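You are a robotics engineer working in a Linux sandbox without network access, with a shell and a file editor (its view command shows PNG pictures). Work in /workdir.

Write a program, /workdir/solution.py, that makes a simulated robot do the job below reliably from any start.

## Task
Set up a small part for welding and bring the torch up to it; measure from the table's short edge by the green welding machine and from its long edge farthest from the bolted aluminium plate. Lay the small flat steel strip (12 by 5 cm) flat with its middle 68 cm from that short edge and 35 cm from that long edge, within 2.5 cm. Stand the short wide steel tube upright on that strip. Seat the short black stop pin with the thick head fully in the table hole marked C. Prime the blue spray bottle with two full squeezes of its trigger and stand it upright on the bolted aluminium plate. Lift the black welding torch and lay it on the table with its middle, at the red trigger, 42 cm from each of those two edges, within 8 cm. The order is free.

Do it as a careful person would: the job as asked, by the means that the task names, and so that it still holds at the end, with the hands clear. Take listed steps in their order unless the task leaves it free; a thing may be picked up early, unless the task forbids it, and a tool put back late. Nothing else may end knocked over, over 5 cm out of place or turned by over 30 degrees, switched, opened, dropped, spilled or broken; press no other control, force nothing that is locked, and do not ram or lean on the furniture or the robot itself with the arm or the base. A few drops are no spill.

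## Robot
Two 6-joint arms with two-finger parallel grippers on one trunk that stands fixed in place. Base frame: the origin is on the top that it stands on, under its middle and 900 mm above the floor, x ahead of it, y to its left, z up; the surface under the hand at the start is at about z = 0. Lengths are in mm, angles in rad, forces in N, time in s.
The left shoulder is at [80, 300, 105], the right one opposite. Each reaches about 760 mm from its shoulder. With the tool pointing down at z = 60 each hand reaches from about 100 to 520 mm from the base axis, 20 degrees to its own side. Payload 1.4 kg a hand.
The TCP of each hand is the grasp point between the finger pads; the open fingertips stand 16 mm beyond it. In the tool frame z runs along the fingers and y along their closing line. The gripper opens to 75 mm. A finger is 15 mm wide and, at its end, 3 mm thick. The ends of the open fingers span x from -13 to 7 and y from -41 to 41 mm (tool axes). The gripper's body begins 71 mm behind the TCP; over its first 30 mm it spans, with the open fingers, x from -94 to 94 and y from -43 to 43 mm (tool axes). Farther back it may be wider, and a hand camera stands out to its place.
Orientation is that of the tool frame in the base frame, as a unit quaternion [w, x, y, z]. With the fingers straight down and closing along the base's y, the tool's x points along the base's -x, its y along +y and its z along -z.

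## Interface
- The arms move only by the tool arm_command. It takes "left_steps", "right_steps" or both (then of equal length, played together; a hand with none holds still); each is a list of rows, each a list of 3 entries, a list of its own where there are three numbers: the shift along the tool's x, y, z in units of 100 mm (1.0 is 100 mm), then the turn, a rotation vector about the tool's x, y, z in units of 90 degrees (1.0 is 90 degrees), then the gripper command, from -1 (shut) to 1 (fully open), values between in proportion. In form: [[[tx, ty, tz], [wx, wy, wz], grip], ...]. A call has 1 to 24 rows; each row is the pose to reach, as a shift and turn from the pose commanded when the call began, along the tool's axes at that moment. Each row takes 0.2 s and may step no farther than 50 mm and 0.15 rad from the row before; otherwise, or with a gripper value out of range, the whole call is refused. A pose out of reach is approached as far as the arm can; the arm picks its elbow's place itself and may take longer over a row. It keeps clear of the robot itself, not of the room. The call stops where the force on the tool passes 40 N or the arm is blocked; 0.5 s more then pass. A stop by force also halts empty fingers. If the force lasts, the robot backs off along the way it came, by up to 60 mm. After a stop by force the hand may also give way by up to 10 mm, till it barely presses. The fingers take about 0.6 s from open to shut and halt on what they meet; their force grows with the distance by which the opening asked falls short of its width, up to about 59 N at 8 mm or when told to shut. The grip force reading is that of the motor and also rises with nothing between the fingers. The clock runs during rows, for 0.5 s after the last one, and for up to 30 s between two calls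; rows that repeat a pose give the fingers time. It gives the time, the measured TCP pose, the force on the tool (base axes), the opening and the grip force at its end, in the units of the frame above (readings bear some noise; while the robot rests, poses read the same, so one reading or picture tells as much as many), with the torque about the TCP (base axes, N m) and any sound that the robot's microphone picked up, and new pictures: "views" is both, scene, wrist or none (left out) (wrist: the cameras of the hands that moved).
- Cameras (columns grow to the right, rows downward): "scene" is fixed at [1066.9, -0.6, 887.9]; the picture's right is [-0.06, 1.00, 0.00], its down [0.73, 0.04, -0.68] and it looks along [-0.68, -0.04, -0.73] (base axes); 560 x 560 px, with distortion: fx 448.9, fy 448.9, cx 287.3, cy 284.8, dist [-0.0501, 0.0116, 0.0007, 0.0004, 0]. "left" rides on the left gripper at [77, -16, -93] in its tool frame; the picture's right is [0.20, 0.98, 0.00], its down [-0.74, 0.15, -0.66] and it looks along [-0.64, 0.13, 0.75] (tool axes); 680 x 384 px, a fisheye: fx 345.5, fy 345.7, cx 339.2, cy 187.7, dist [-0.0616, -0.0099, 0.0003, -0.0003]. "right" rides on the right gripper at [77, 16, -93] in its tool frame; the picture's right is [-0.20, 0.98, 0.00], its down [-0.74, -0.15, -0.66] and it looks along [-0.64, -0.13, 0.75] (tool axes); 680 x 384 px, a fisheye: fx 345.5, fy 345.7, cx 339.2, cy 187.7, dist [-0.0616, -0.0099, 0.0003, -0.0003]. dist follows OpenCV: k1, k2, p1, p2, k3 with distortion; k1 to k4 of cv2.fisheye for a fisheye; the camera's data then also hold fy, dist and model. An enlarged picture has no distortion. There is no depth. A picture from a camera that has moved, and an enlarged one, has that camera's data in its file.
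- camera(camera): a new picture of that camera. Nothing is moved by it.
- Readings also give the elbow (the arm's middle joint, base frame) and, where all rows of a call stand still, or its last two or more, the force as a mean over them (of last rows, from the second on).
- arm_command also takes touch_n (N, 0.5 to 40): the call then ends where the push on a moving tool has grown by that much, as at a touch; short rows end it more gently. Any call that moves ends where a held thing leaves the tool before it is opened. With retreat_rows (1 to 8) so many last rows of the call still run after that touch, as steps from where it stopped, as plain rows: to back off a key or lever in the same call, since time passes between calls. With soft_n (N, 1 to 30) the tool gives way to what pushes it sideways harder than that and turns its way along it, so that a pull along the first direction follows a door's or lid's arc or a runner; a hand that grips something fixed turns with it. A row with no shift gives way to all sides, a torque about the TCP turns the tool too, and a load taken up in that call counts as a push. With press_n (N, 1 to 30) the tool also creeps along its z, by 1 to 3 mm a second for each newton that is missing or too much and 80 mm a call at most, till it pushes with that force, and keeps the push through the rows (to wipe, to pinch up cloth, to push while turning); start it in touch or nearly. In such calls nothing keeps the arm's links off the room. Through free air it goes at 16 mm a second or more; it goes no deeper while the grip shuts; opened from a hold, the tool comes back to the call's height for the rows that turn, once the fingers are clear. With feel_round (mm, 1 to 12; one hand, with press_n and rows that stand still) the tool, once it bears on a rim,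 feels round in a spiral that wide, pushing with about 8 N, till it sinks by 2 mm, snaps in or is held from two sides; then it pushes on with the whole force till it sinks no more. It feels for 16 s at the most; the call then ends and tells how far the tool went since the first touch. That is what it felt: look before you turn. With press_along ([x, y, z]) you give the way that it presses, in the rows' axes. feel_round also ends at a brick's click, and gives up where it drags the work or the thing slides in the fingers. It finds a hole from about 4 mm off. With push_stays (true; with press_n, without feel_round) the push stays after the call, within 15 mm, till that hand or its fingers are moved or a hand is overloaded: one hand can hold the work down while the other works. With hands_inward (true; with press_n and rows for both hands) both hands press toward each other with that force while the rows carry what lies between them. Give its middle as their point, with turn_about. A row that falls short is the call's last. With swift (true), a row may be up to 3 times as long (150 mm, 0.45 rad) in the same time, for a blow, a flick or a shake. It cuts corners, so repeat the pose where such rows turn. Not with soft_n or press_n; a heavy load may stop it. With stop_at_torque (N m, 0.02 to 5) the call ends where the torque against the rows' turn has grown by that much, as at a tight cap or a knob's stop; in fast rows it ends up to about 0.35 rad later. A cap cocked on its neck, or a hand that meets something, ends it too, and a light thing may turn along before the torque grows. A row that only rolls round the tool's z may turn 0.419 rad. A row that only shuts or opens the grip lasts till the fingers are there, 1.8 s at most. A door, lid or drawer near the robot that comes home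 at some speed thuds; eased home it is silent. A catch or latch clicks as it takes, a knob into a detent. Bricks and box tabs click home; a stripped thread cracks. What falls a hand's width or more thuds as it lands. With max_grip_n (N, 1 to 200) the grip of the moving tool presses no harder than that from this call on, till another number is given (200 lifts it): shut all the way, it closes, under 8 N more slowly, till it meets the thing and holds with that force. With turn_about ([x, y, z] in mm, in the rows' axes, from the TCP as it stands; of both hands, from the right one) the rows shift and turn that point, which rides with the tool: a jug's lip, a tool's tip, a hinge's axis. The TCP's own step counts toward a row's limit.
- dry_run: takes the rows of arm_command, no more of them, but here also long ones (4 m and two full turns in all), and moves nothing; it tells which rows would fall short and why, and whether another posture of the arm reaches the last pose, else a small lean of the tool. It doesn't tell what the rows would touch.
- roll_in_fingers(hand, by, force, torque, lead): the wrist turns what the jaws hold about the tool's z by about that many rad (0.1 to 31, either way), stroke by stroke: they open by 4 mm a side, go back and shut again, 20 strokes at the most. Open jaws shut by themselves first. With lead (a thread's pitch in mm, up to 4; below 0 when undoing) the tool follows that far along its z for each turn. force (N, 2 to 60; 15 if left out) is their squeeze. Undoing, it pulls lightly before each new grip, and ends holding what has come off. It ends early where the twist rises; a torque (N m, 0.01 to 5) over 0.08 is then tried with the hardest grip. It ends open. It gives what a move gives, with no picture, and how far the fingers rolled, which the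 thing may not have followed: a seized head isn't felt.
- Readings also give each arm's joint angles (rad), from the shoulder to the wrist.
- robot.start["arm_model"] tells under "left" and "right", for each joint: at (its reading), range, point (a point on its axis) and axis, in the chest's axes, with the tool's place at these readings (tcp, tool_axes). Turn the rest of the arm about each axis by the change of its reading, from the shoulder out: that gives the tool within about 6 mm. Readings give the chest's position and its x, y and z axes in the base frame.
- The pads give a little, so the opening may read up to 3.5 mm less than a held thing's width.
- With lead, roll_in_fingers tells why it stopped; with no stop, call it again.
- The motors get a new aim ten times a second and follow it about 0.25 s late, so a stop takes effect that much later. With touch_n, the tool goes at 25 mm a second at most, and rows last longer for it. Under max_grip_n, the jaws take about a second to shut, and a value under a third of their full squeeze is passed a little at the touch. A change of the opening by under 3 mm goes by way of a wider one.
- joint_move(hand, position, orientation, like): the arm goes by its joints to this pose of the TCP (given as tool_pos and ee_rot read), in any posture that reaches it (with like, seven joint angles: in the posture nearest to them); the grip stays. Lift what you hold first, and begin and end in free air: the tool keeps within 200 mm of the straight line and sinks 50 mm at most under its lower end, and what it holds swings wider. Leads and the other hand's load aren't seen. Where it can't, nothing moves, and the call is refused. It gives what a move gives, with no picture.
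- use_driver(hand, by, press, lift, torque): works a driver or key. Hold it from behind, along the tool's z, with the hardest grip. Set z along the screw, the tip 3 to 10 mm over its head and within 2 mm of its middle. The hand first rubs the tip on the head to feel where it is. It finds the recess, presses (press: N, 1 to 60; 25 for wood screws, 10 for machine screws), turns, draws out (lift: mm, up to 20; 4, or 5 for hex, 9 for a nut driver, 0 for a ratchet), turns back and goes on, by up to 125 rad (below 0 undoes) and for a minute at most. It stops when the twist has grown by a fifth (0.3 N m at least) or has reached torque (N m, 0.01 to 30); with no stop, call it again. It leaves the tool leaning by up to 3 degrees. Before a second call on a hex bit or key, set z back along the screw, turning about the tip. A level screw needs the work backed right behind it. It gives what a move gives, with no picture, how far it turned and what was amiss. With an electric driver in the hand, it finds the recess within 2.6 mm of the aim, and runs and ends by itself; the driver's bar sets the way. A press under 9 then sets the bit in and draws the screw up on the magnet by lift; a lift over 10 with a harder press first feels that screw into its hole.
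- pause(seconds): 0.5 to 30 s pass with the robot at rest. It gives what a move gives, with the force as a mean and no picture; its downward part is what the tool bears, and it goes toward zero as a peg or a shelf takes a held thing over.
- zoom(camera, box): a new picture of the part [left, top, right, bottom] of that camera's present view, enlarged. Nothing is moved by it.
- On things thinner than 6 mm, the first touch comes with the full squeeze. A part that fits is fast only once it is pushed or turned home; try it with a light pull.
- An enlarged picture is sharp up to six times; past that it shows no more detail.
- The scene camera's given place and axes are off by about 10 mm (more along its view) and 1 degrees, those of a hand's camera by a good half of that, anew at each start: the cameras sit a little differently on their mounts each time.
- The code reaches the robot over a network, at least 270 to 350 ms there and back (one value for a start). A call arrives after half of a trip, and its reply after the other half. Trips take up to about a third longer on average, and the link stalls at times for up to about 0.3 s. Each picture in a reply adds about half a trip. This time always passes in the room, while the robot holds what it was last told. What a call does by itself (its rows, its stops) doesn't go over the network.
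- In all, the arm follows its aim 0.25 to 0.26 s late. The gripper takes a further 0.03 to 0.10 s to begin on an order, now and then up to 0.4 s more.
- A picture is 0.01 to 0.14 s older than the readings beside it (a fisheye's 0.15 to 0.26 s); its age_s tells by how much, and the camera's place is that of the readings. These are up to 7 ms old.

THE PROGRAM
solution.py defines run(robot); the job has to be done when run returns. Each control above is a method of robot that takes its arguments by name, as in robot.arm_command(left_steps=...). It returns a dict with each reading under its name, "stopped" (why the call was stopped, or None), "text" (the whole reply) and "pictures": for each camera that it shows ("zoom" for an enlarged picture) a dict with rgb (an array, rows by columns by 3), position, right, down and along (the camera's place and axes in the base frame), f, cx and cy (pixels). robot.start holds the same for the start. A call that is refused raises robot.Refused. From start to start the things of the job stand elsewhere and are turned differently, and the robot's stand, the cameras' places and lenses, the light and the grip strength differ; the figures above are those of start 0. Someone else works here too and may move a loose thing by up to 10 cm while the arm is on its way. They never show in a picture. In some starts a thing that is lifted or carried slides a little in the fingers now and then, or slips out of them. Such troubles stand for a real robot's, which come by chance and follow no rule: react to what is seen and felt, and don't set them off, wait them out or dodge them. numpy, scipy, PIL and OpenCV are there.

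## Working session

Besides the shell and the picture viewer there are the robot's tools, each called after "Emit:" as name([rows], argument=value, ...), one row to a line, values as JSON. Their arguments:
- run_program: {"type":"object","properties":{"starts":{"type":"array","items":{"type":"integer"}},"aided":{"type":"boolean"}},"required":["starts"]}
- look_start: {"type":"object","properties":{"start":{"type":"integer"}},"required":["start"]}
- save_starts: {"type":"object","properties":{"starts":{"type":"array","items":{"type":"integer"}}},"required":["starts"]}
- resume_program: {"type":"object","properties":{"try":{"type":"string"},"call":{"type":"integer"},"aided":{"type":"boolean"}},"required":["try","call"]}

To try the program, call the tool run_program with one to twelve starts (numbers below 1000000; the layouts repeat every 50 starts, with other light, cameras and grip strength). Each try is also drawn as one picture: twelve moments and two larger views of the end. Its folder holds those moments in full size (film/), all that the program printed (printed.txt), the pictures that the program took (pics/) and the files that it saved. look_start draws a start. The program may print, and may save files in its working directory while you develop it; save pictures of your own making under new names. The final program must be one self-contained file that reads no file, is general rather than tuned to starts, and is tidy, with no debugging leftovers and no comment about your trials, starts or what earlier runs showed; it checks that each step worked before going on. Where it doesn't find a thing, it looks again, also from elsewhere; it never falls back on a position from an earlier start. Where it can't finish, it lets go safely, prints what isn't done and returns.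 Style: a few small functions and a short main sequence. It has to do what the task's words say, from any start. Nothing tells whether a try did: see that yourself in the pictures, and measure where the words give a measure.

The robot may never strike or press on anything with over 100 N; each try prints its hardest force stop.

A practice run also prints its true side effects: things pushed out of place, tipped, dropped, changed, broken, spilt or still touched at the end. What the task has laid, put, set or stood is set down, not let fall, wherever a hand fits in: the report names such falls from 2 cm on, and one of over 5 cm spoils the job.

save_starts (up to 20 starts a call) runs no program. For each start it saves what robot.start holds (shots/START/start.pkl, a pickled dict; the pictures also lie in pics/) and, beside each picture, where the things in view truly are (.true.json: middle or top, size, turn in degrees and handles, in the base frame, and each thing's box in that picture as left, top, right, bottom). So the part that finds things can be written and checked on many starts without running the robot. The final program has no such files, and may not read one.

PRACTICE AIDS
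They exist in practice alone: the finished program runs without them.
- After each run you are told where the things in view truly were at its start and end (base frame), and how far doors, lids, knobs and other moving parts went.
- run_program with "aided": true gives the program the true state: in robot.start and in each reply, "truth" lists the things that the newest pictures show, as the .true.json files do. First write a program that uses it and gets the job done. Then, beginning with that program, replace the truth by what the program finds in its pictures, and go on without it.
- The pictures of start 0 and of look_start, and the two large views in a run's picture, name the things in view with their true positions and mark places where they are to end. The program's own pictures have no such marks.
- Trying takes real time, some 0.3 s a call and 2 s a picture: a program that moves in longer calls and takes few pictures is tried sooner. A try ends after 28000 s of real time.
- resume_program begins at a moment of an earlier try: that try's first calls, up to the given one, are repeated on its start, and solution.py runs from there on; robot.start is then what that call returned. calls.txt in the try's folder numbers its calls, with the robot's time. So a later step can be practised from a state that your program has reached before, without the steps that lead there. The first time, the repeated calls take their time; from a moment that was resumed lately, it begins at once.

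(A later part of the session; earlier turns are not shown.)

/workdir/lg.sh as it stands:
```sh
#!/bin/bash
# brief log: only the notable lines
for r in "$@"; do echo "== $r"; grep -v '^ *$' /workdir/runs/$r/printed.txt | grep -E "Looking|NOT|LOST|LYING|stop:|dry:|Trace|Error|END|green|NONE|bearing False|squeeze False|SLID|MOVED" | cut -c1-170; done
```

Emit:
run_program(starts=[8,9,10,11,12,14,15,18,73,75], aided=true)

```text
start 8: the program ran to its end; ended at 599 s after 247 calls; force stops 0; side effects: none; picture: runs/025_start8/film.png
truly, at the start (base frame, mm): welding torch middle [404.0, 88.0, 17.0], turned 118.0 degrees; welding table top [300.0, -10.0, 0.0], turned -90.0 degrees; short stop pin middle [230.0, 0.0, 32.0], turned -90.0 degrees; fixture hole marked C top [332.0, -187.0, -22.0], turned -90.0 degrees; steel coupon middle [255.0, -186.0, 3.0], turned 0.0 degrees; tube offcut middle [166.0, -184.0, 15.0], turned -88.0 degrees; anti-spatter spray middle [382.0, -199.0, 112.0], turned -18.0 degrees; anti-spatter spray trigger middle [353.0, -190.0, 180.0], turned to -0.0 degrees (shut 0.0, open 20.0); aluminium adapter plate top [596.0, -26.0, 13.0], turned -90.0 degrees; pliers handle middle [420.0, 422.0, 125.0], turned to 0.1 degrees (shut 0.0, open 24.0); welding pliers middle [390.0, 430.0, 107.0], turned -13.0 degrees; pendant power switch middle [262.0, -314.0, 64.0], turned to 12.0 degrees (shut -12.0, open 12.0); low bench clamp pad middle [509.0, -399.0, 88.0], turned to -0.0 degrees (shut -25.0, open 35.0); steel tool stand middle [403.0, 441.0, 59.0], turned -58.0 degrees; emergency stop button middle [262.0, -429.0, 79.0], slid to 0.0 (shut 0.0, open 5.0); control pendant middle [231.0, -375.0, 33.0], turned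 -88.0 degrees
truly, at the end (base frame, mm): welding torch middle [321.0, 183.0, 17.0], turned 96.0 degrees; welding table top [300.0, -10.0, 0.0], turned -90.0 degrees; short stop pin middle [332.0, -188.0, 10.0], turned -89.0 degrees; fixture hole marked C top [332.0, -187.0, -22.0], turned -90.0 degrees; steel coupon middle [249.0, -80.0, 3.0], turned 15.0 degrees; tube offcut middle [249.0, -80.0, 21.0], turned -88.0 degrees; anti-spatter spray middle [562.0, -44.0, 125.0], turned 14.0 degrees; anti-spatter spray trigger middle [532.0, -52.0, 193.0], turned to -0.0 degrees (shut 0.0, open 20.0); aluminium adapter plate top [596.0, -26.0, 13.0], turned -90.0 degrees; voltage trim knob middle [222.0, -314.0, 71.0], turned to -0.0 degrees (shut -90.0, open 90.0); pendant power switch middle [262.0, -314.0, 64.0], turned to 12.0 degrees (shut -12.0, open 12.0); arc enable button middle [182.0, -324.0, 61.0], slid to -0.0 (shut 0.0, open 2.0); clear button middle [183.0, -359.0, 63.0], slid to -0.0 (shut 0.0, open 2.0); gas test button middle [185.0, -394.0, 61.0], slid to -0.0 (shut 0.0, open 2.0); control pendant middle [231.0, -375.0, 33.0], turned -88.0 degrees; emergency stop button middle [262.0, -429.0, 79.0], slid to 0.0 (shut 0.0, open 5.0)
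truly, parts that move: anti-spatter spray trigger turns from 0 (shut) to 20 (open) degrees: -0 at the start, -0 to 20 on the way, -0 at the end; pliers handle turns from 0 (shut) to 24 (open) degrees: 0.1 at the start, 0.1 to 0.1 on the way, 0.1 at the end; pendant power switch turns from -12 (shut) to 12 (open) degrees: 12 at the start, 12 to 12 on the way, 12 at the end; low bench clamp pad turns from -25 (shut) to 35 (open) degrees: -0 at the start, -0 to -0 on the way, -0 at the end; emergency stop button slides from 0 (shut) to 5 (open) mm: 0 at the start, 0 to 0 on the way, 0 at the end; voltage trim knob turns from -90 (shut) to 90 (open) degrees: -0 at the start, -0 to -0 on the way, -0 at the end; jog direction switch turns from -12 (shut) to 12 (open) degrees: -12 at the start, -12 to -12 on the way, -12 at the end; arc enable button slides from 0 (shut) to 2 (open) mm: -0 at the start, -0 to -0 on the way, -0 at the end

start 9: the program ran to its end; ended at 690 s after 276 calls; force stops 0; side effects: none; picture: runs/025_start9/film.png
truly, at the start (base frame, mm): welding torch middle [404.0, 88.0, 17.0], turned 118.0 degrees; welding table top [300.0, -10.0, 0.0], turned -90.0 degrees; short stop pin middle [230.0, 0.0, 32.0], turned -90.0 degrees; fixture hole marked C top [332.0, -187.0, -22.0], turned -90.0 degrees; steel coupon middle [343.0, -167.0, 3.0], turned 0.0 degrees; tube offcut middle [180.0, -115.0, 15.0], turned -88.0 degrees; anti-spatter spray middle [438.0, -273.0, 112.0], turned -140.0 degrees; anti-spatter spray trigger middle [462.0, -254.0, 180.0], turned to -0.0 degrees (shut 0.0, open 20.0); aluminium adapter plate top [596.0, -26.0, 13.0], turned -90.0 degrees; pliers handle middle [420.0, 422.0, 125.0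], turned to 0.1 degrees (shut 0.0, open 24.0); emergency stop button middle [262.0, -429.0, 79.0], slid to 0.0 (shut 0.0, open 5.0); welding pliers middle [390.0, 430.0, 107.0], turned -13.0 degrees; low bench clamp pad middle [509.0, -399.0, 88.0], turned to -0.0 degrees (shut -25.0, open 35.0); pendant power switch middle [262.0, -314.0, 64.0], turned to 12.0 degrees (shut -12.0, open 12.0); steel tool stand middle [403.0, 441.0, 59.0], turned -58.0 degrees; jog direction switch middle [227.0, -430.0, 64.0], turned to -12.0 degrees (shut -12.0, open 12.0)
truly, at the end (base frame, mm): welding torch middle [322.0, 185.0, 17.0], turned 95.0 degrees; welding table top [300.0, -10.0, 0.0], turned -90.0 degrees; short stop pin middle [332.0, -187.0, 10.0], turned -90.0 degrees; fixture hole marked C top [332.0, -187.0, -22.0], turned -90.0 degrees; steel coupon middle [249.0, -80.0, 3.0], turned 15.0 degrees; tube offcut middle [250.0, -79.0, 21.0], turned -89.0 degrees; anti-spatter spray middle [583.0, -27.0, 125.0], turned -126.0 degrees; anti-spatter spray trigger middle [601.0, -2.0, 193.0], turned to -0.0 degrees (shut 0.0, open 20.0); aluminium adapter plate top [596.0, -26.0, 13.0], turned -90.0 degrees; voltage trim knob middle [222.0, -314.0, 71.0], turned to -0.0 degrees (shut -90.0, open 90.0); pendant power switch middle [262.0, -314.0, 64.0], turned to 12.0 degrees (shut -12.0, open 12.0); arc enable button middle [182.0, -324.0, 61.0], slid to -0.0 (shut 0.0, open 2.0); clear button middle [183.0, -359.0, 63.0], slid to -0.0 (shut 0.0, open 2.0); gas test button middle [185.0, -394.0, 61.0], slid to -0.0 (shut 0.0, open 2.0); control pendant middle [231.0, -375.0, 33.0], turned -88.0 degrees; emergency stop button middle [262.0, -429.0, 79.0], slid to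 0.0 (shut 0.0, open 5.0)
truly, parts that move: anti-spatter spray trigger turns from 0 (shut) to 20 (open) degrees: -0 at the start, -0 to 20 on the way, -0 at the end; pliers handle turns from 0 (shut) to 24 (open) degrees: 0.1 at the start, 0.1 to 0.1 on the way, 0.1 at the end; emergency stop button slides from 0 (shut) to 5 (open) mm: 0 at the start, 0 to 0 on the way, 0 at the end; low bench clamp pad turns from -25 (shut) to 35 (open) degrees: -0 at the start, -0 to -0 on the way, -0 at the end; pendant power switch turns from -12 (shut) to 12 (open) degrees: 12 at the start, 12 to 12 on the way, 12 at the end; jog direction switch turns from -12 (shut) to 12 (open) degrees: -12 at the start, -12 to -12 on the way, -12 at the end; voltage trim knob turns from -90 (shut) to 90 (open) degrees: -0 at the start, -0 to -0 on the way, -0 at the end; arc enable button slides from 0 (shut) to 2 (open) mm: -0 at the start, -0 to -0 on the way, -0 at the end

start 10: the program ran to its end; ended at 654 s after 259 calls; force stops 0; side effects: none; picture: runs/025_start10/film.png
truly, at the start (base frame, mm): welding torch middle [404.0, 138.0, 17.0], turned 118.0 degrees; welding table top [300.0, 40.0, 0.0], turned -90.0 degrees; short stop pin middle [230.0, 50.0, 32.0], turned -90.0 degrees; fixture hole marked C top [332.0, -137.0, -22.0], turned -90.0 degrees; steel coupon middle [292.0, -107.0, 3.0], turned 0.0 degrees; tube offcut middle [196.0, -111.0, 15.0], turned -3.0 degrees; anti-spatter spray middle [452.0, -203.0, 112.0], turned 109.0 degrees; anti-spatter spray trigger middle [462.0, -232.0, 180.0], turned to -0.0 degrees (shut 0.0, open 20.0); aluminium adapter plate top [596.0, 24.0, 13.0], turned -90.0 degrees; pendant power switch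 middle [262.0, -264.0, 64.0], turned to 12.0 degrees (shut -12.0, open 12.0); emergency stop button middle [262.0, -379.0, 79.0], slid to 0.0 (shut 0.0, open 5.0); voltage trim knob middle [222.0, -264.0, 71.0], turned to -0.0 degrees (shut -90.0, open 90.0); control pendant middle [231.0, -325.0, 33.0], turned -88.0 degrees; jog direction switch middle [227.0, -380.0, 64.0], turned to -12.0 degrees (shut -12.0, open 12.0); clear button middle [183.0, -309.0, 63.0], slid to -0.0 (shut 0.0, open 2.0); arc enable button middle [182.0, -274.0, 61.0], slid to -0.0 (shut 0.0, open 2.0)
truly, at the end (base frame, mm): welding torch middle [321.0, 234.0, 17.0], turned 96.0 degrees; welding table top [300.0, 40.0, 0.0], turned -90.0 degrees; short stop pin middle [332.0, -138.0, 10.0], turned -90.0 degrees; fixture hole marked C top [332.0, -137.0, -22.0], turned -90.0 degrees; steel coupon middle [250.0, -30.0, 3.0], turned 15.0 degrees; tube offcut middle [249.0, -32.0, 21.0], turned -3.0 degrees; anti-spatter spray middle [577.0, -2.0, 125.0], turned 121.0 degrees; anti-spatter spray trigger middle [593.0, -29.0, 193.0], turned to -0.0 degrees (shut 0.0, open 20.0); aluminium adapter plate top [596.0, 24.0, 13.0], turned -90.0 degrees; voltage trim knob middle [222.0, -264.0, 71.0], turned to -0.0 degrees (shut -90.0, open 90.0); clear button middle [183.0, -309.0, 63.0], slid to -0.0 (shut 0.0, open 2.0); emergency stop button middle [262.0, -379.0, 79.0], slid to 0.0 (shut 0.0, open 5.0); gas test button middle [185.0, -344.0, 61.0], slid to -0.0 (shut 0.0, open 2.0); pendant power switch middle [262.0, -264.0, 64.0], turned to 12.0 degrees (shut -12.0, open 12.0); jog direction switch middle [227.0, -380.0, 64.0], turned to -12.0 degrees (shut -12.0, open 12.0); arc enable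 button middle [182.0, -274.0, 61.0], slid to -0.0 (shut 0.0, open 2.0)
truly, parts that move: anti-spatter spray trigger turns from 0 (shut) to 20 (open) degrees: -0 at the start, -0 to 20 on the way, -0 at the end; pendant power switch turns from -12 (shut) to 12 (open) degrees: 12 at the start, 12 to 12 on the way, 12 at the end; emergency stop button slides from 0 (shut) to 5 (open) mm: 0 at the start, 0 to 0 on the way, 0 at the end; voltage trim knob turns from -90 (shut) to 90 (open) degrees: -0 at the start, -0 to -0 on the way, -0 at the end; jog direction switch turns from -12 (shut) to 12 (open) degrees: -12 at the start, -12 to -12 on the way, -12 at the end; clear button slides from 0 (shut) to 2 (open) mm: -0 at the start, -0 to -0 on the way, -0 at the end; arc enable button slides from 0 (shut) to 2 (open) mm: -0 at the start, -0 to -0 on the way, -0 at the end; gas test button slides from 0 (shut) to 2 (open) mm: -0 at the start, -0 to -0 on the way, -0 at the end

start 11: the program ran to its end; ended at 671 s after 269 calls; force stops 0; side effects: none; picture: runs/025_start11/film.png
truly, at the start (base frame, mm): welding torch middle [404.0, 88.0, 17.0], turned 118.0 degrees; welding table top [300.0, -10.0, 0.0], turned -90.0 degrees; short stop pin middle [230.0, 0.0, 32.0], turned -90.0 degrees; fixture hole marked C top [332.0, -187.0, -22.0], turned -90.0 degrees; steel coupon middle [349.0, -176.0, 3.0], turned 0.0 degrees; tube offcut middle [180.0, -160.0, 15.0], turned -90.0 degrees; anti-spatter spray middle [457.0, -206.0, 112.0], turned 156.0 degrees; anti-spatter spray trigger middle [485.0, -219.0, 180.0], turned to -0.0 degrees (shut 0.0, open 20.0); aluminium adapter plate top [596.0, -26.0, 13.0], turned -90.0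 degrees; pliers handle middle [420.0, 422.0, 125.0], turned to 0.1 degrees (shut 0.0, open 24.0); welding pliers middle [390.0, 430.0, 107.0], turned -13.0 degrees; pendant power switch middle [262.0, -314.0, 64.0], turned to 12.0 degrees (shut -12.0, open 12.0); low bench clamp pad middle [509.0, -399.0, 88.0], turned to -0.0 degrees (shut -25.0, open 35.0); steel tool stand middle [403.0, 441.0, 59.0], turned -58.0 degrees; voltage trim knob middle [222.0, -314.0, 71.0], turned to -0.0 degrees (shut -90.0, open 90.0); emergency stop button middle [262.0, -429.0, 79.0], slid to 0.0 (shut 0.0, open 5.0)
truly, at the end (base frame, mm): welding torch middle [322.0, 186.0, 17.0], turned 95.0 degrees; welding table top [300.0, -10.0, 0.0], turned -90.0 degrees; short stop pin middle [332.0, -188.0, 10.0], turned -90.0 degrees; fixture hole marked C top [332.0, -187.0, -22.0], turned -90.0 degrees; steel coupon middle [250.0, -80.0, 3.0], turned 15.0 degrees; tube offcut middle [250.0, -81.0, 21.0], turned -90.0 degrees; anti-spatter spray middle [584.0, -43.0, 125.0], turned 164.0 degrees; anti-spatter spray trigger middle [614.0, -51.0, 193.0], turned to -0.0 degrees (shut 0.0, open 20.0); aluminium adapter plate top [596.0, -26.0, 13.0], turned -90.0 degrees; voltage trim knob middle [222.0, -314.0, 71.0], turned to -0.0 degrees (shut -90.0, open 90.0); pendant power switch middle [262.0, -314.0, 64.0], turned to 12.0 degrees (shut -12.0, open 12.0); arc enable button middle [182.0, -324.0, 61.0], slid to -0.0 (shut 0.0, open 2.0); clear button middle [183.0, -359.0, 63.0], slid to -0.0 (shut 0.0, open 2.0); gas test button middle [185.0, -394.0, 61.0], slid to -0.0 (shut 0.0, open 2.0); control pendant middle [231.0, -375.0, 33.0], turned -88.0 degrees; emergency stop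 button middle [262.0, -429.0, 79.0], slid to 0.0 (shut 0.0, open 5.0)
truly, parts that move: anti-spatter spray trigger turns from 0 (shut) to 20 (open) degrees: -0 at the start, -0 to 20 on the way, -0 at the end; pliers handle turns from 0 (shut) to 24 (open) degrees: 0.1 at the start, 0.1 to 0.1 on the way, 0.1 at the end; pendant power switch turns from -12 (shut) to 12 (open) degrees: 12 at the start, 12 to 12 on the way, 12 at the end; low bench clamp pad turns from -25 (shut) to 35 (open) degrees: -0 at the start, -0 to -0 on the way, -0 at the end; voltage trim knob turns from -90 (shut) to 90 (open) degrees: -0 at the start, -0 to -0 on the way, -0 at the end; emergency stop button slides from 0 (shut) to 5 (open) mm: 0 at the start, 0 to 0 on the way, 0 at the end; jog direction switch turns from -12 (shut) to 12 (open) degrees: -12 at the start, -12 to -12 on the way, -12 at the end; arc enable button slides from 0 (shut) to 2 (open) mm: -0 at the start, -0 to -0 on the way, -0 at the end

start 12: the program ran to its end; ended at 683 s after 259 calls; force stops 0; side effects: none; picture: runs/025_start12/film.png
truly, at the start (base frame, mm): welding torch middle [404.0, 88.0, 17.0], turned 118.0 degrees; welding table top [300.0, -10.0, 0.0], turned -90.0 degrees; short stop pin middle [230.0, 0.0, 32.0], turned -90.0 degrees; fixture hole marked C top [332.0, -187.0, -22.0], turned -90.0 degrees; steel coupon middle [326.0, -178.0, 3.0], turned 0.0 degrees; tube offcut middle [229.0, -155.0, 15.0], turned 92.0 degrees; anti-spatter spray middle [442.0, -320.0, 112.0], turned -83.0 degrees; anti-spatter spray trigger middle [438.0, -289.0, 180.0], turned to -0.0 degrees (shut 0.0, open 20.0); aluminium adapter plate top [596.0, -26.0,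 13.0], turned -90.0 degrees; pendant power switch middle [262.0, -314.0, 64.0], turned to 12.0 degrees (shut -12.0, open 12.0); voltage trim knob middle [222.0, -314.0, 71.0], turned to -0.0 degrees (shut -90.0, open 90.0); pliers handle middle [420.0, 422.0, 125.0], turned to 0.1 degrees (shut 0.0, open 24.0); welding pliers middle [390.0, 430.0, 107.0], turned -13.0 degrees; arc enable button middle [182.0, -324.0, 61.0], slid to -0.0 (shut 0.0, open 2.0); emergency stop button middle [262.0, -429.0, 79.0], slid to 0.0 (shut 0.0, open 5.0); control pendant middle [231.0, -375.0, 33.0], turned -88.0 degrees
truly, at the end (base frame, mm): welding torch middle [323.0, 184.0, 17.0], turned 96.0 degrees; welding table top [300.0, -10.0, 0.0], turned -90.0 degrees; short stop pin middle [332.0, -187.0, 10.0], turned -87.0 degrees; fixture hole marked C top [332.0, -187.0, -22.0], turned -90.0 degrees; steel coupon middle [250.0, -80.0, 3.0], turned -120.0 degrees; tube offcut middle [250.0, -80.0, 21.0], turned 92.0 degrees; anti-spatter spray middle [565.0, -39.0, 125.0], turned 12.0 degrees; anti-spatter spray trigger middle [535.0, -45.0, 193.0], turned to -0.0 degrees (shut 0.0, open 20.0); aluminium adapter plate top [596.0, -26.0, 13.0], turned -90.0 degrees; voltage trim knob middle [222.0, -314.0, 71.0], turned to -0.0 degrees (shut -90.0, open 90.0); pendant power switch middle [262.0, -314.0, 64.0], turned to 12.0 degrees (shut -12.0, open 12.0); arc enable button middle [182.0, -324.0, 61.0], slid to -0.0 (shut 0.0, open 2.0); clear button middle [183.0, -359.0, 63.0], slid to -0.0 (shut 0.0, open 2.0); gas test button middle [185.0, -394.0, 61.0], slid to -0.0 (shut 0.0, open 2.0); control pendant middle [231.0, -375.0, 33.0], turned -88.0 degrees; emergency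 stop button middle [262.0, -429.0, 79.0], slid to 0.0 (shut 0.0, open 5.0)
truly, parts that move: anti-spatter spray trigger turns from 0 (shut) to 20 (open) degrees: -0 at the start, -0 to 20 on the way, -0 at the end; pendant power switch turns from -12 (shut) to 12 (open) degrees: 12 at the start, 12 to 12 on the way, 12 at the end; voltage trim knob turns from -90 (shut) to 90 (open) degrees: -0 at the start, -0 to -0 on the way, -0 at the end; pliers handle turns from 0 (shut) to 24 (open) degrees: 0.1 at the start, 0.1 to 0.1 on the way, 0.1 at the end; arc enable button slides from 0 (shut) to 2 (open) mm: -0 at the start, -0 to -0 on the way, -0 at the end; emergency stop button slides from 0 (shut) to 5 (open) mm: 0 at the start, 0 to 0 on the way, 0 at the end; clear button slides from 0 (shut) to 2 (open) mm: -0 at the start, -0 to -0 on the way, -0 at the end; gas test button slides from 0 (shut) to 2 (open) mm: -0 at the start, -0 to -0 on the way, -0 at the end

start 14: the program ran to its end; ended at 662 s after 267 calls; force stops 0; side effects: none; picture: runs/025_start14/film.png
truly, at the start (base frame, mm): welding torch middle [404.0, 88.0, 17.0], turned 118.0 degrees; welding table top [300.0, -10.0, 0.0], turned -90.0 degrees; short stop pin middle [230.0, 0.0, 32.0], turned -90.0 degrees; fixture hole marked C top [332.0, -187.0, -22.0], turned -90.0 degrees; steel coupon middle [319.0, -167.0, 3.0], turned 0.0 degrees; tube offcut middle [180.0, -160.0, 15.0], turned -90.0 degrees; anti-spatter spray middle [412.0, -295.0, 112.0], turned -168.0 degrees; anti-spatter spray trigger middle [442.0, -289.0, 180.0], turned to -0.0 degrees (shut 0.0, open 20.0); aluminium adapter plate top [596.0, -26.0, 13.0], turned -90.0 degrees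; pliers handle middle [420.0, 422.0, 125.0], turned to 0.1 degrees (shut 0.0, open 24.0); emergency stop button middle [262.0, -429.0, 79.0], slid to 0.0 (shut 0.0, open 5.0); welding pliers middle [390.0, 430.0, 107.0], turned -13.0 degrees; low bench clamp pad middle [509.0, -399.0, 88.0], turned to -0.0 degrees (shut -25.0, open 35.0); pendant power switch middle [262.0, -314.0, 64.0], turned to 12.0 degrees (shut -12.0, open 12.0); jog direction switch middle [227.0, -430.0, 64.0], turned to -12.0 degrees (shut -12.0, open 12.0); steel tool stand middle [403.0, 441.0, 59.0], turned -58.0 degrees
truly, at the end (base frame, mm): welding torch middle [322.0, 184.0, 17.0], turned 96.0 degrees; welding table top [300.0, -10.0, 0.0], turned -90.0 degrees; short stop pin middle [332.0, -188.0, 10.0], turned -90.0 degrees; fixture hole marked C top [332.0, -187.0, -22.0], turned -90.0 degrees; steel coupon middle [251.0, -81.0, 3.0], turned 15.0 degrees; tube offcut middle [251.0, -81.0, 21.0], turned -90.0 degrees; anti-spatter spray middle [574.0, -34.0, 125.0], turned -148.0 degrees; anti-spatter spray trigger middle [600.0, -18.0, 193.0], turned to -0.0 degrees (shut 0.0, open 20.0); aluminium adapter plate top [596.0, -26.0, 13.0], turned -90.0 degrees; voltage trim knob middle [222.0, -314.0, 71.0], turned to -0.0 degrees (shut -90.0, open 90.0); pendant power switch middle [262.0, -314.0, 64.0], turned to 12.0 degrees (shut -12.0, open 12.0); clear button middle [183.0, -359.0, 63.0], slid to -0.0 (shut 0.0, open 2.0); arc enable button middle [182.0, -324.0, 61.0], slid to -0.0 (shut 0.0, open 2.0); emergency stop button middle [262.0, -429.0, 79.0], slid to 0.0 (shut 0.0, open 5.0); gas test button middle [185.0, -394.0, 61.0], slid to -0.0 (shut 0.0, open 2.0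); jog direction switch middle [227.0, -430.0, 64.0], turned to -12.0 degrees (shut -12.0, open 12.0)
truly, parts that move: anti-spatter spray trigger turns from 0 (shut) to 20 (open) degrees: -0 at the start, -0 to 20 on the way, -0 at the end; pliers handle turns from 0 (shut) to 24 (open) degrees: 0.1 at the start, 0.1 to 0.1 on the way, 0.1 at the end; emergency stop button slides from 0 (shut) to 5 (open) mm: 0 at the start, 0 to 0 on the way, 0 at the end; low bench clamp pad turns from -25 (shut) to 35 (open) degrees: -0 at the start, -0 to -0 on the way, -0 at the end; pendant power switch turns from -12 (shut) to 12 (open) degrees: 12 at the start, 12 to 12 on the way, 12 at the end; jog direction switch turns from -12 (shut) to 12 (open) degrees: -12 at the start, -12 to -12 on the way, -12 at the end; voltage trim knob turns from -90 (shut) to 90 (open) degrees: -0 at the start, -0 to -0 on the way, -0 at the end; clear button slides from 0 (shut) to 2 (open) mm: -0 at the start, -0 to -0 on the way, -0 at the end

start 15: the program ran to its end; ended at 779 s after 288 calls; force stops 0; side effects: none; picture: runs/025_start15/film.png
truly, at the start (base frame, mm): welding torch middle [404.0, 88.0, 17.0], turned 118.0 degrees; welding table top [300.0, -10.0, 0.0], turned -90.0 degrees; short stop pin middle [230.0, 0.0, 32.0], turned -90.0 degrees; fixture hole marked C top [332.0, -187.0, -22.0], turned -90.0 degrees; steel coupon middle [228.0, -200.0, 3.0], turned 0.0 degrees; tube offcut middle [154.0, -186.0, 15.0], turned 177.0 degrees; anti-spatter spray middle [441.0, -337.0, 112.0], turned 100.0 degrees; anti-spatter spray trigger middle [447.0, -368.0, 180.0], turned to -0.0 degrees (shut 0.0, open 20.0); aluminium adapter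 plate top [596.0, -26.0, 13.0], turned -90.0 degrees; pliers handle middle [420.0, 422.0, 125.0], turned to 0.1 degrees (shut 0.0, open 24.0); welding pliers middle [390.0, 430.0, 107.0], turned -13.0 degrees; pendant power switch middle [262.0, -314.0, 64.0], turned to 12.0 degrees (shut -12.0, open 12.0); steel tool stand middle [403.0, 441.0, 59.0], turned -58.0 degrees; voltage trim knob middle [222.0, -314.0, 71.0], turned to -0.0 degrees (shut -90.0, open 90.0); torch nozzle middle [337.0, -53.0, 17.0], turned 118.0 degrees; low bench clamp pad middle [509.0, -399.0, 88.0], turned to -0.0 degrees (shut -25.0, open 35.0)
truly, at the end (base frame, mm): welding torch middle [323.0, 185.0, 17.0], turned 96.0 degrees; welding table top [300.0, -10.0, 0.0], turned -90.0 degrees; short stop pin middle [332.0, -188.0, 10.0], turned -91.0 degrees; fixture hole marked C top [332.0, -187.0, -22.0], turned -90.0 degrees; steel coupon middle [250.0, -80.0, 3.0], turned 15.0 degrees; tube offcut middle [249.0, -81.0, 21.0], turned 177.0 degrees; anti-spatter spray middle [592.0, -37.0, 125.0], turned -179.0 degrees; anti-spatter spray trigger middle [622.0, -36.0, 193.0], turned to -0.0 degrees (shut 0.0, open 20.0); aluminium adapter plate top [596.0, -26.0, 13.0], turned -90.0 degrees; voltage trim knob middle [222.0, -314.0, 71.0], turned to -0.0 degrees (shut -90.0, open 90.0); pendant power switch middle [262.0, -314.0, 64.0], turned to 12.0 degrees (shut -12.0, open 12.0); arc enable button middle [182.0, -324.0, 61.0], slid to -0.0 (shut 0.0, open 2.0); clear button middle [183.0, -359.0, 63.0], slid to -0.0 (shut 0.0, open 2.0); gas test button middle [185.0, -394.0, 61.0], slid to -0.0 (shut 0.0, open 2.0); control pendant middle [231.0, -375.0, 33.0], turned -88.0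 degrees; emergency stop button middle [262.0, -429.0, 79.0], slid to 0.0 (shut 0.0, open 5.0)
truly, parts that move: anti-spatter spray trigger turns from 0 (shut) to 20 (open) degrees: -0 at the start, -0 to 20 on the way, -0 at the end; pliers handle turns from 0 (shut) to 24 (open) degrees: 0.1 at the start, 0.1 to 0.1 on the way, 0.1 at the end; pendant power switch turns from -12 (shut) to 12 (open) degrees: 12 at the start, 12 to 12 on the way, 12 at the end; voltage trim knob turns from -90 (shut) to 90 (open) degrees: -0 at the start, -0 to -0 on the way, -0 at the end; low bench clamp pad turns from -25 (shut) to 35 (open) degrees: -0 at the start, -0 to -0 on the way, -0 at the end; emergency stop button slides from 0 (shut) to 5 (open) mm: 0 at the start, 0 to 0 on the way, 0 at the end; jog direction switch turns from -12 (shut) to 12 (open) degrees: -12 at the start, -12 to -12 on the way, -12 at the end; arc enable button slides from 0 (shut) to 2 (open) mm: -0 at the start, -0 to -0 on the way, -0 at the end

start 18: the program ran to its end; ended at 636 s after 255 calls; force stops 0; side effects: none; picture: runs/025_start18/film.png
truly, at the start (base frame, mm): welding torch middle [404.0, 38.0, 17.0], turned 118.0 degrees; welding table top [300.0, -60.0, 0.0], turned -90.0 degrees; short stop pin middle [230.0, -50.0, 32.0], turned -90.0 degrees; fixture hole marked C top [332.0, -237.0, -22.0], turned -90.0 degrees; steel coupon middle [266.0, -270.0, 3.0], turned 0.0 degrees; tube offcut middle [158.0, -186.0, 15.0], turned 2.0 degrees; anti-spatter spray middle [390.0, -372.0, 112.0], turned -37.0 degrees; anti-spatter spray trigger middle [366.0, -354.0, 180.0], turned to -0.0 degrees (shut 0.0, open 20.0); aluminium adapter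 plate top [596.0, -76.0, 13.0], turned -90.0 degrees; pliers handle middle [420.0, 372.0, 125.0], turned to 0.1 degrees (shut 0.0, open 24.0); welding pliers middle [390.0, 380.0, 107.0], turned -13.0 degrees; steel tool stand middle [403.0, 391.0, 59.0], turned -58.0 degrees; torch nozzle middle [337.0, -103.0, 17.0], turned 118.0 degrees; pendant power switch middle [262.0, -364.0, 64.0], turned to 12.0 degrees (shut -12.0, open 12.0); voltage trim knob middle [222.0, -364.0, 71.0], turned to -0.0 degrees (shut -90.0, open 90.0); low bench clamp pad middle [509.0, -449.0, 88.0], turned to -0.0 degrees (shut -25.0, open 35.0)
truly, at the end (base frame, mm): welding torch middle [322.0, 134.0, 17.0], turned 96.0 degrees; welding table top [300.0, -60.0, 0.0], turned -90.0 degrees; short stop pin middle [332.0, -238.0, 10.0], turned -89.0 degrees; fixture hole marked C top [332.0, -237.0, -22.0], turned -90.0 degrees; steel coupon middle [249.0, -130.0, 3.0], turned 15.0 degrees; tube offcut middle [249.0, -130.0, 21.0], turned 2.0 degrees; anti-spatter spray middle [565.0, -91.0, 125.0], turned 12.0 degrees; anti-spatter spray trigger middle [535.0, -98.0, 193.0], turned to -0.0 degrees (shut 0.0, open 20.0); aluminium adapter plate top [596.0, -76.0, 13.0], turned -90.0 degrees; voltage trim knob middle [222.0, -364.0, 71.0], turned to -0.0 degrees (shut -90.0, open 90.0); pendant power switch middle [262.0, -364.0, 64.0], turned to 12.0 degrees (shut -12.0, open 12.0); arc enable button middle [182.0, -374.0, 61.0], slid to -0.0 (shut 0.0, open 2.0); clear button middle [183.0, -409.0, 63.0], slid to -0.0 (shut 0.0, open 2.0); gas test button middle [185.0, -444.0, 61.0], slid to -0.0 (shut 0.0, open 2.0); control pendant middle [231.0, -425.0, 33.0], turned -88.0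 degrees; emergency stop button middle [262.0, -479.0, 79.0], slid to 0.0 (shut 0.0, open 5.0)
truly, parts that move: anti-spatter spray trigger turns from 0 (shut) to 20 (open) degrees: -0 at the start, -0 to 20 on the way, -0 at the end; pliers handle turns from 0 (shut) to 24 (open) degrees: 0.1 at the start, 0.1 to 0.1 on the way, 0.1 at the end; pendant power switch turns from -12 (shut) to 12 (open) degrees: 12 at the start, 12 to 12 on the way, 12 at the end; voltage trim knob turns from -90 (shut) to 90 (open) degrees: -0 at the start, -0 to -0 on the way, -0 at the end; low bench clamp pad turns from -25 (shut) to 35 (open) degrees: -0 at the start, -0 to -0 on the way, -0 at the end; emergency stop button slides from 0 (shut) to 5 (open) mm: 0 at the start, 0 to 0 on the way, 0 at the end; jog direction switch turns from -12 (shut) to 12 (open) degrees: -12 at the start, -12 to -12 on the way, -12 at the end; gas test button slides from 0 (shut) to 2 (open) mm: -0 at the start, -0 to -0 on the way, -0 at the end

start 73: the program ran to its end; ended at 714 s after 295 calls; force stops 0; side effects: none; picture: runs/025_start73/film.png
truly, at the start (base frame, mm): welding torch middle [404.0, 38.0, 17.0], turned 118.0 degrees; welding table top [300.0, -60.0, 0.0], turned -90.0 degrees; short stop pin middle [230.0, -50.0, 32.0], turned -90.0 degrees; fixture hole marked C top [332.0, -237.0, -22.0], turned -90.0 degrees; steel coupon middle [288.0, -206.0, 3.0], turned 0.0 degrees; tube offcut middle [150.0, -233.0, 15.0], turned 93.0 degrees; anti-spatter spray middle [362.0, -298.0, 112.0], turned -89.0 degrees; anti-spatter spray trigger middle [361.0, -267.0, 180.0], turned to -0.0 degrees (shut 0.0, open 20.0); aluminium adapter plate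 top [596.0, -76.0, 13.0], turned -90.0 degrees; pliers handle middle [420.0, 372.0, 125.0], turned to 0.1 degrees (shut 0.0, open 24.0); welding pliers middle [390.0, 380.0, 107.0], turned -13.0 degrees; torch nozzle middle [337.0, -103.0, 17.0], turned 118.0 degrees; steel tool stand middle [403.0, 391.0, 59.0], turned -58.0 degrees; pendant power switch middle [262.0, -364.0, 64.0], turned to 12.0 degrees (shut -12.0, open 12.0); torch trigger middle [414.0, 41.0, 17.0], turned to -0.0 degrees (shut 0.0, open 9.0); voltage trim knob middle [222.0, -364.0, 71.0], turned to -0.0 degrees (shut -90.0, open 90.0)
truly, at the end (base frame, mm): welding torch middle [323.0, 133.0, 17.0], turned 96.0 degrees; welding table top [300.0, -60.0, 0.0], turned -90.0 degrees; short stop pin middle [332.0, -237.0, 10.0], turned -90.0 degrees; fixture hole marked C top [332.0, -237.0, -22.0], turned -90.0 degrees; steel coupon middle [250.0, -129.0, 3.0], turned 15.0 degrees; tube offcut middle [250.0, -131.0, 21.0], turned 93.0 degrees; anti-spatter spray middle [566.0, -93.0, 125.0], turned 15.0 degrees; anti-spatter spray trigger middle [536.0, -101.0, 193.0], turned to -0.0 degrees (shut 0.0, open 20.0); aluminium adapter plate top [596.0, -76.0, 13.0], turned -90.0 degrees; voltage trim knob middle [222.0, -364.0, 71.0], turned to -0.0 degrees (shut -90.0, open 90.0); pendant power switch middle [262.0, -364.0, 64.0], turned to 12.0 degrees (shut -12.0, open 12.0); arc enable button middle [182.0, -374.0, 61.0], slid to -0.0 (shut 0.0, open 2.0); clear button middle [183.0, -409.0, 63.0], slid to -0.0 (shut 0.0, open 2.0); control pendant middle [231.0, -425.0, 33.0], turned -88.0 degrees; gas test button middle [185.0, -444.0, 61.0], slid to -0.0 (shut 0.0, open 2.0); emergency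 stop button middle [262.0, -479.0, 79.0], slid to 0.0 (shut 0.0, open 5.0)
truly, parts that move: anti-spatter spray trigger turns from 0 (shut) to 20 (open) degrees: -0 at the start, -0 to 20 on the way, -0 at the end; pliers handle turns from 0 (shut) to 24 (open) degrees: 0.1 at the start, 0.1 to 0.1 on the way, 0.1 at the end; pendant power switch turns from -12 (shut) to 12 (open) degrees: 12 at the start, 12 to 12 on the way, 12 at the end; torch trigger turns from 0 (shut) to 9 (open) degrees: -0 at the start, -0 to -0 on the way, -0 at the end; voltage trim knob turns from -90 (shut) to 90 (open) degrees: -0 at the start, -0 to -0 on the way, -0 at the end; low bench clamp pad turns from -25 (shut) to 35 (open) degrees: -0 at the start, -0 to -0 on the way, -0 at the end; arc enable button slides from 0 (shut) to 2 (open) mm: -0 at the start, -0 to -0 on the way, -0 at the end; clear button slides from 0 (shut) to 2 (open) mm: -0 at the start, -0 to -0 on the way, -0 at the end

start 75: the program ran to its end; ended at 895 s after 381 calls; force stops 0; side effects: none; picture: runs/025_start75/film.png
truly, at the start (base frame, mm): welding torch middle [404.0, 138.0, 17.0], turned 118.0 degrees; welding table top [300.0, 40.0, 0.0], turned -90.0 degrees; short stop pin middle [230.0, 50.0, 32.0], turned -90.0 degrees; fixture hole marked C top [332.0, -137.0, -22.0], turned -90.0 degrees; steel coupon middle [246.0, -160.0, 3.0], turned 0.0 degrees; tube offcut middle [183.0, -108.0, 15.0], turned 88.0 degrees; anti-spatter spray middle [383.0, -237.0, 112.0], turned 49.0 degrees; anti-spatter spray trigger middle [363.0, -261.0, 180.0], turned to -0.0 degrees (shut 0.0, open 20.0); aluminium adapter plate top [596.0, 24.0, 13.0], turned -90.0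 degrees; emergency stop button middle [262.0, -379.0, 79.0], slid to 0.0 (shut 0.0, open 5.0); low bench clamp pad middle [509.0, -349.0, 88.0], turned to -0.0 degrees (shut -25.0, open 35.0); jog direction switch middle [227.0, -380.0, 64.0], turned to -12.0 degrees (shut -12.0, open 12.0); pliers handle middle [420.0, 472.0, 125.0], turned to 0.1 degrees (shut 0.0, open 24.0); low bench clamp arm middle [552.0, -430.0, 86.0], turned to 0.1 degrees (shut 0.0, open 28.0); welding pliers middle [390.0, 480.0, 107.0], turned -13.0 degrees; torch trigger middle [414.0, 141.0, 17.0], turned to -0.0 degrees (shut 0.0, open 9.0)
truly, at the end (base frame, mm): welding torch middle [322.0, 234.0, 17.0], turned 96.0 degrees; welding table top [300.0, 40.0, 0.0], turned -90.0 degrees; short stop pin middle [332.0, -138.0, 10.0], turned -90.0 degrees; fixture hole marked C top [332.0, -137.0, -22.0], turned -90.0 degrees; steel coupon middle [251.0, -29.0, 3.0], turned 15.0 degrees; tube offcut middle [250.0, -30.0, 21.0], turned 88.0 degrees; anti-spatter spray middle [578.0, -5.0, 125.0], turned 36.0 degrees; anti-spatter spray trigger middle [553.0, -23.0, 193.0], turned to -0.0 degrees (shut 0.0, open 20.0); aluminium adapter plate top [596.0, 24.0, 13.0], turned -90.0 degrees; voltage trim knob middle [222.0, -264.0, 71.0], turned to -0.0 degrees (shut -90.0, open 90.0); clear button middle [183.0, -309.0, 63.0], slid to -0.0 (shut 0.0, open 2.0); gas test button middle [185.0, -344.0, 61.0], slid to -0.0 (shut 0.0, open 2.0); arc enable button middle [182.0, -274.0, 61.0], slid to -0.0 (shut 0.0, open 2.0); emergency stop button middle [262.0, -379.0, 79.0], slid to 0.0 (shut 0.0, open 5.0); pendant power switch middle [262.0, -264.0, 64.0], turned to 12.0 degrees (shut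 -12.0, open 12.0); jog direction switch middle [227.0, -380.0, 64.0], turned to -12.0 degrees (shut -12.0, open 12.0)
truly, parts that move: anti-spatter spray trigger turns from 0 (shut) to 20 (open) degrees: -0 at the start, -0 to 20 on the way, -0 at the end; emergency stop button slides from 0 (shut) to 5 (open) mm: 0 at the start, 0 to 0 on the way, 0 at the end; low bench clamp pad turns from -25 (shut) to 35 (open) degrees: -0 at the start, -0 to -0 on the way, -0 at the end; jog direction switch turns from -12 (shut) to 12 (open) degrees: -12 at the start, -12 to -12 on the way, -12 at the end; pliers handle turns from 0 (shut) to 24 (open) degrees: 0.1 at the start, 0.1 to 0.1 on the way, 0.1 at the end; low bench clamp arm turns from 0 (shut) to 28 (open) degrees: 0.1 at the start, 0.1 to 0.1 on the way, 0.1 at the end; torch trigger turns from 0 (shut) to 9 (open) degrees: -0 at the start, -0 to -0 on the way, -0 at the end; wire jog button slides from 0 (shut) to 2 (open) mm: -0 at the start, -0 to -0 on the way, -0 at the end
```

```bash
cd /workdir; ./lg.sh $(ls runs | grep ^025) | grep -v green; for r in runs/025*; do echo $r $(grep -A1 "shut" $r/printed.txt | grep -B1 squeeze | grep shut | awk '{print $4}') $(grep "stands free" $r/printed.txt | sed 's/.*tilt//'); done
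```

```text
== 025_start10
#64 238s bearing False
#259 654s END cpu 358
== 025_start11
   #59 stop: None [('right hand out of reach, approached as far as the arm can', "row 1 (row 1: the arm can't take that pose from this posture; short by 0.0 mm and 0.07 r
#63 218s took bearing False [0. 0. 0.]
#269 671s END cpu 375
== 025_start12
#259 683s END cpu 417
== 025_start14
#267 662s END cpu 354
== 025_start15
   #51 stop: stopped in row 10 (right hand): the held thing left the tool; the comm []
Looking again: the right hand was stopped on its way
#288 778s END cpu 414
== 025_start18
#5 0s ['look_over'] pendant LOST  searched
#255 636s END cpu 377
== 025_start73
   #8 stop: None [('right hand out of reach, approached as far as the arm can', 'row 5 (row 5: joint 4 at its end (1 is at the shoulder); short by 19.0 mm and 0.052 rad)'
Looking again: the right hand was stopped on its way
   #18 stop: None [('right hand out of reach, approached as far as the arm can', 'row 5 (row 5: joint 4 at its end (1 is at the shoulder); short by 22.0 mm and 0.052 rad)
Looking again: the right hand was stopped on its way
   #57 dry: right hand would fall short: row 1, 2, 3 (row 1: the arm would meet the robot's body; short by 32.0 mm and 0.576 rad; another post
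#295 714s END cpu 394
== 025_start75
   #118 stop: stopped in row 5 (right hand): the held thing left the tool; the comma []
Looking again: the strip slipped out
#183 MOVED strip [-18. -55.   0.] tilt 0 ['play']
Looking again: the place for the tube has changed
#381 895s END cpu 496
== 025_start8
#247 599s END cpu 367
== 025_start9
#276 690s END cpu 366
runs/025_start10 52.4 52.6 0 0
runs/025_start11 52.6 51.2 0 0
runs/025_start12 51.9 52.3 0 0
runs/025_start14 52.6 52.5 0 0
runs/025_start15 51.0 51.0 0 0
runs/025_start18 52.7 52.7 0 0
runs/025_start73 49.5 51.0 0 0
runs/025_start75 52.6 52.9 0 0
runs/025_start8 51.8 52.1 0 0
runs/025_start9 52.1 52.3 0 0
```

```bash
cd /workdir; grep -v '^ *$' runs/025_start15/printed.txt | grep -v "'survey'\|route via" | cut -c1-180 | sed -n '/^#3[0-9] .*grip/,/^#11[0-9]/p' | head -50; echo; grep -v '^ *$' runs/025_start73/printed.txt | grep -v "'survey'" | cut -c1-250 | head -24; sed -n 1,22p runs/025_start73/calls.txt | tr '\n' ';'
```

```text
#32 153s grip bottle right w 23 o 75 heading -79 lean 1.20 margin 11 end [572.4 -41.7  13. ] 0 worth 15
#34 161s bearing True
#37 169s ['locate'] bottle found 0.68 [1.2 0.3 0.5] yaw -0.8 tilt 0 
#41 176s ['locate'] bottle found 0.64 [1.6 0.1 0.5] yaw 1.4 tilt 0 
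#45 182s ['locate'] bottle found 0.68 [ 1.1 -0.4  0.5] yaw 0.3 tilt 0 
#47 187s shut 23.9
#50 189s held bottle 23.8 0.73 [ 0.4 -0.1 -0.7] yaw -0.2 tilt 2 est tilt 2.7 tcp [ -5.9   0.  208.8]
   #51 stop: stopped in row 10 (right hand): the held thing left the tool; the comm []
Looking again: the right hand was stopped on its way
#59 208s ['look_over'] bottle found 0.73 [-0.1 -0.4  0.5] yaw -1.5 tilt 0 searched
#59 208s ['look_over'] pendant found 0.66 [ 2.7 -0.2 -0. ] yaw -1.2 tilt 0 (old) 
#66 238s ['look_over'] bottle found 0.75 [ 0.2 -0.2  0.5] yaw -0.9 tilt 0 
#66 238s ['look_over'] pendant found 0.59 [ 1.   1.3 -0. ] yaw 0.2 tilt 0 
#76 281s ['look_over'] bottle found 0.66 [ 0.2 -0.1  0.5] yaw -0.6 tilt 0 
#76 281s ['look_over'] pendant found 0.59 [ 0.8  1.8 -0. ] yaw 0.1 tilt 0 
#76 281s ['look_over'] torch found 0.58 [-0.9 -0.8  0. ] yaw -0.0 tilt 90 
#76 281s ['look_over'] pin found 0.82 [0.4 0.1 0. ] yaw 0.0 tilt 0 
#76 281s ['look_over'] strip found 0.82 [ 0.6  0.1 -0. ] yaw -0.0 tilt 0 
#76 281s ['look_over'] tube found 0.68 [0.2 0.  0. ] yaw 0.0 tilt 0 
#76 281s survey: plate [-0.2 -0.   0. ] yaw 0.0 tilt None C [-0. -0.  0.] welder 1 [-0. -0.  0.] cpu 217
#78 281s grip bottle right w 23 o 75 heading -56 lean 1.20 margin 18 end [572.4 -41.7  13. ] 0 worth 16
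#80 296s bearing True
#83 304s ['locate'] bottle found 0.70 [ 0.3 -0.3  0.5] yaw -1.1 tilt 0 
#87 310s ['locate'] bottle found 0.63 [ 0.1 -0.6  0.5] yaw -0.6 tilt 0 
#91 316s ['locate'] bottle found 0.64 [-0.3 -0.9  0.5] yaw -1.1 tilt 0 
#92 320s shut 23.8
#95 322s held bottle 23.8 0.72 [ 0.1 -0.3 -0.5] yaw -0.7 tilt 3 est tilt 2.8 tcp [ -2.5  -1.  209.2]
#99 342s held bottle 23.8 0.64 [-0.5 -1.4  0.4] yaw -0.5 tilt 2 est tilt 1.7 tcp [ -2.6  -1.  209.1]
#103 360s pressed 7 [581.7 -36.1  12.5] [-1.9, -2.1, -0.5]
#108 365s ['locate'] bottle found 0.51 [-0.  -0.2  0.5] yaw -0.5 tilt 0 searched
#113 404s bearing True

origin error [-11.8  -2.1   0. ]
#5 0s ['look_over'] bottle found 0.74 [-0.2  0.7  0.5] yaw 1.3 tilt 0 searched
#5 0s ['look_over'] pendant found 0.60 no truth searched
#5 0s route via 2
   #8 stop: None [('right hand out of reach, approached as far as the arm can', 'row 5 (row 5: joint 4 at its end (1 is at the shoulder); short by 19.0 mm and 0.052 rad)')]
Looking again: the right hand was stopped on its way
#17 55s ['look_over'] bottle found 0.71 [ 0.2 -0.2  0.5] yaw 0.1 tilt 0 
#17 55s ['look_over'] pendant found 0.63 no truth 
   #18 stop: None [('right hand out of reach, approached as far as the arm can', 'row 5 (row 5: joint 4 at its end (1 is at the shoulder); short by 22.0 mm and 0.052 rad)')]
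Looking again: the right hand was stopped on its way
#27 73s ['look_over'] bottle found 0.72 [ 0.4 -0.2  0.5] yaw 0.1 tilt 0 
#27 73s ['look_over'] pendant found 0.64 [ 1.5 -1.   0. ] yaw 0.2 tilt 0 (old) 
#28 91s route via 2
#36 96s ['look_over'] bottle found 0.70 [0.5 0.7 0.5] yaw 0.6 tilt 0 
#36 96s ['look_over'] pendant found 0.62 [ 1.3 -0.7  0. ] yaw 0.4 tilt 0 
#36 96s route via 1
#42 127s route via 1
#48 144s ['look_over'] bottle found 0.70 [0.4 0.7 0.5] yaw 1.0 tilt 0 
#48 144s ['look_over'] pendant found 0.56 [ 1.3 -0.4  0. ] yaw 0.5 tilt 0 
#48 144s ['look_over'] torch found 0.61 [-0.3 -0.4  0. ] yaw 0.1 tilt 90 searched
#48 144s ['look_over'] pin found 0.83 [ 0.3 -0.   0. ] yaw 0.0 tilt 0 searched
#48 144s ['look_over'] strip found 0.84 [ 0.4  0.  -0. ] yaw 0.3 tilt 0 searched
#48 144s ['look_over'] tube found 0.71 [ 0.3 -0.1  0. ] yaw 0.0 tilt 0 searched
#50 178s green 0.0002
1 12.0 s zoom;2 12.6 s zoom;3 13.1 s zoom;4 13.7 s camera;5 17.6 s camera;6 45.2 s arm_command;7 49.5 s arm_command;8 51.3 s arm_command;9 52.3 s arm_command;10 53.3 s arm_command;11 54.3 s arm_command;12 55.3 s arm_command;13 55.6 s zoom;14 56.2 s zoom;15 56.7 s zoom;16 57.2 s camera;17 63.0 s camera;18 69.4 s arm_command;19 70.4 s arm_command;20 71.4 s arm_command;21 72.4 s arm_command;22 73.4 s arm_command;
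```

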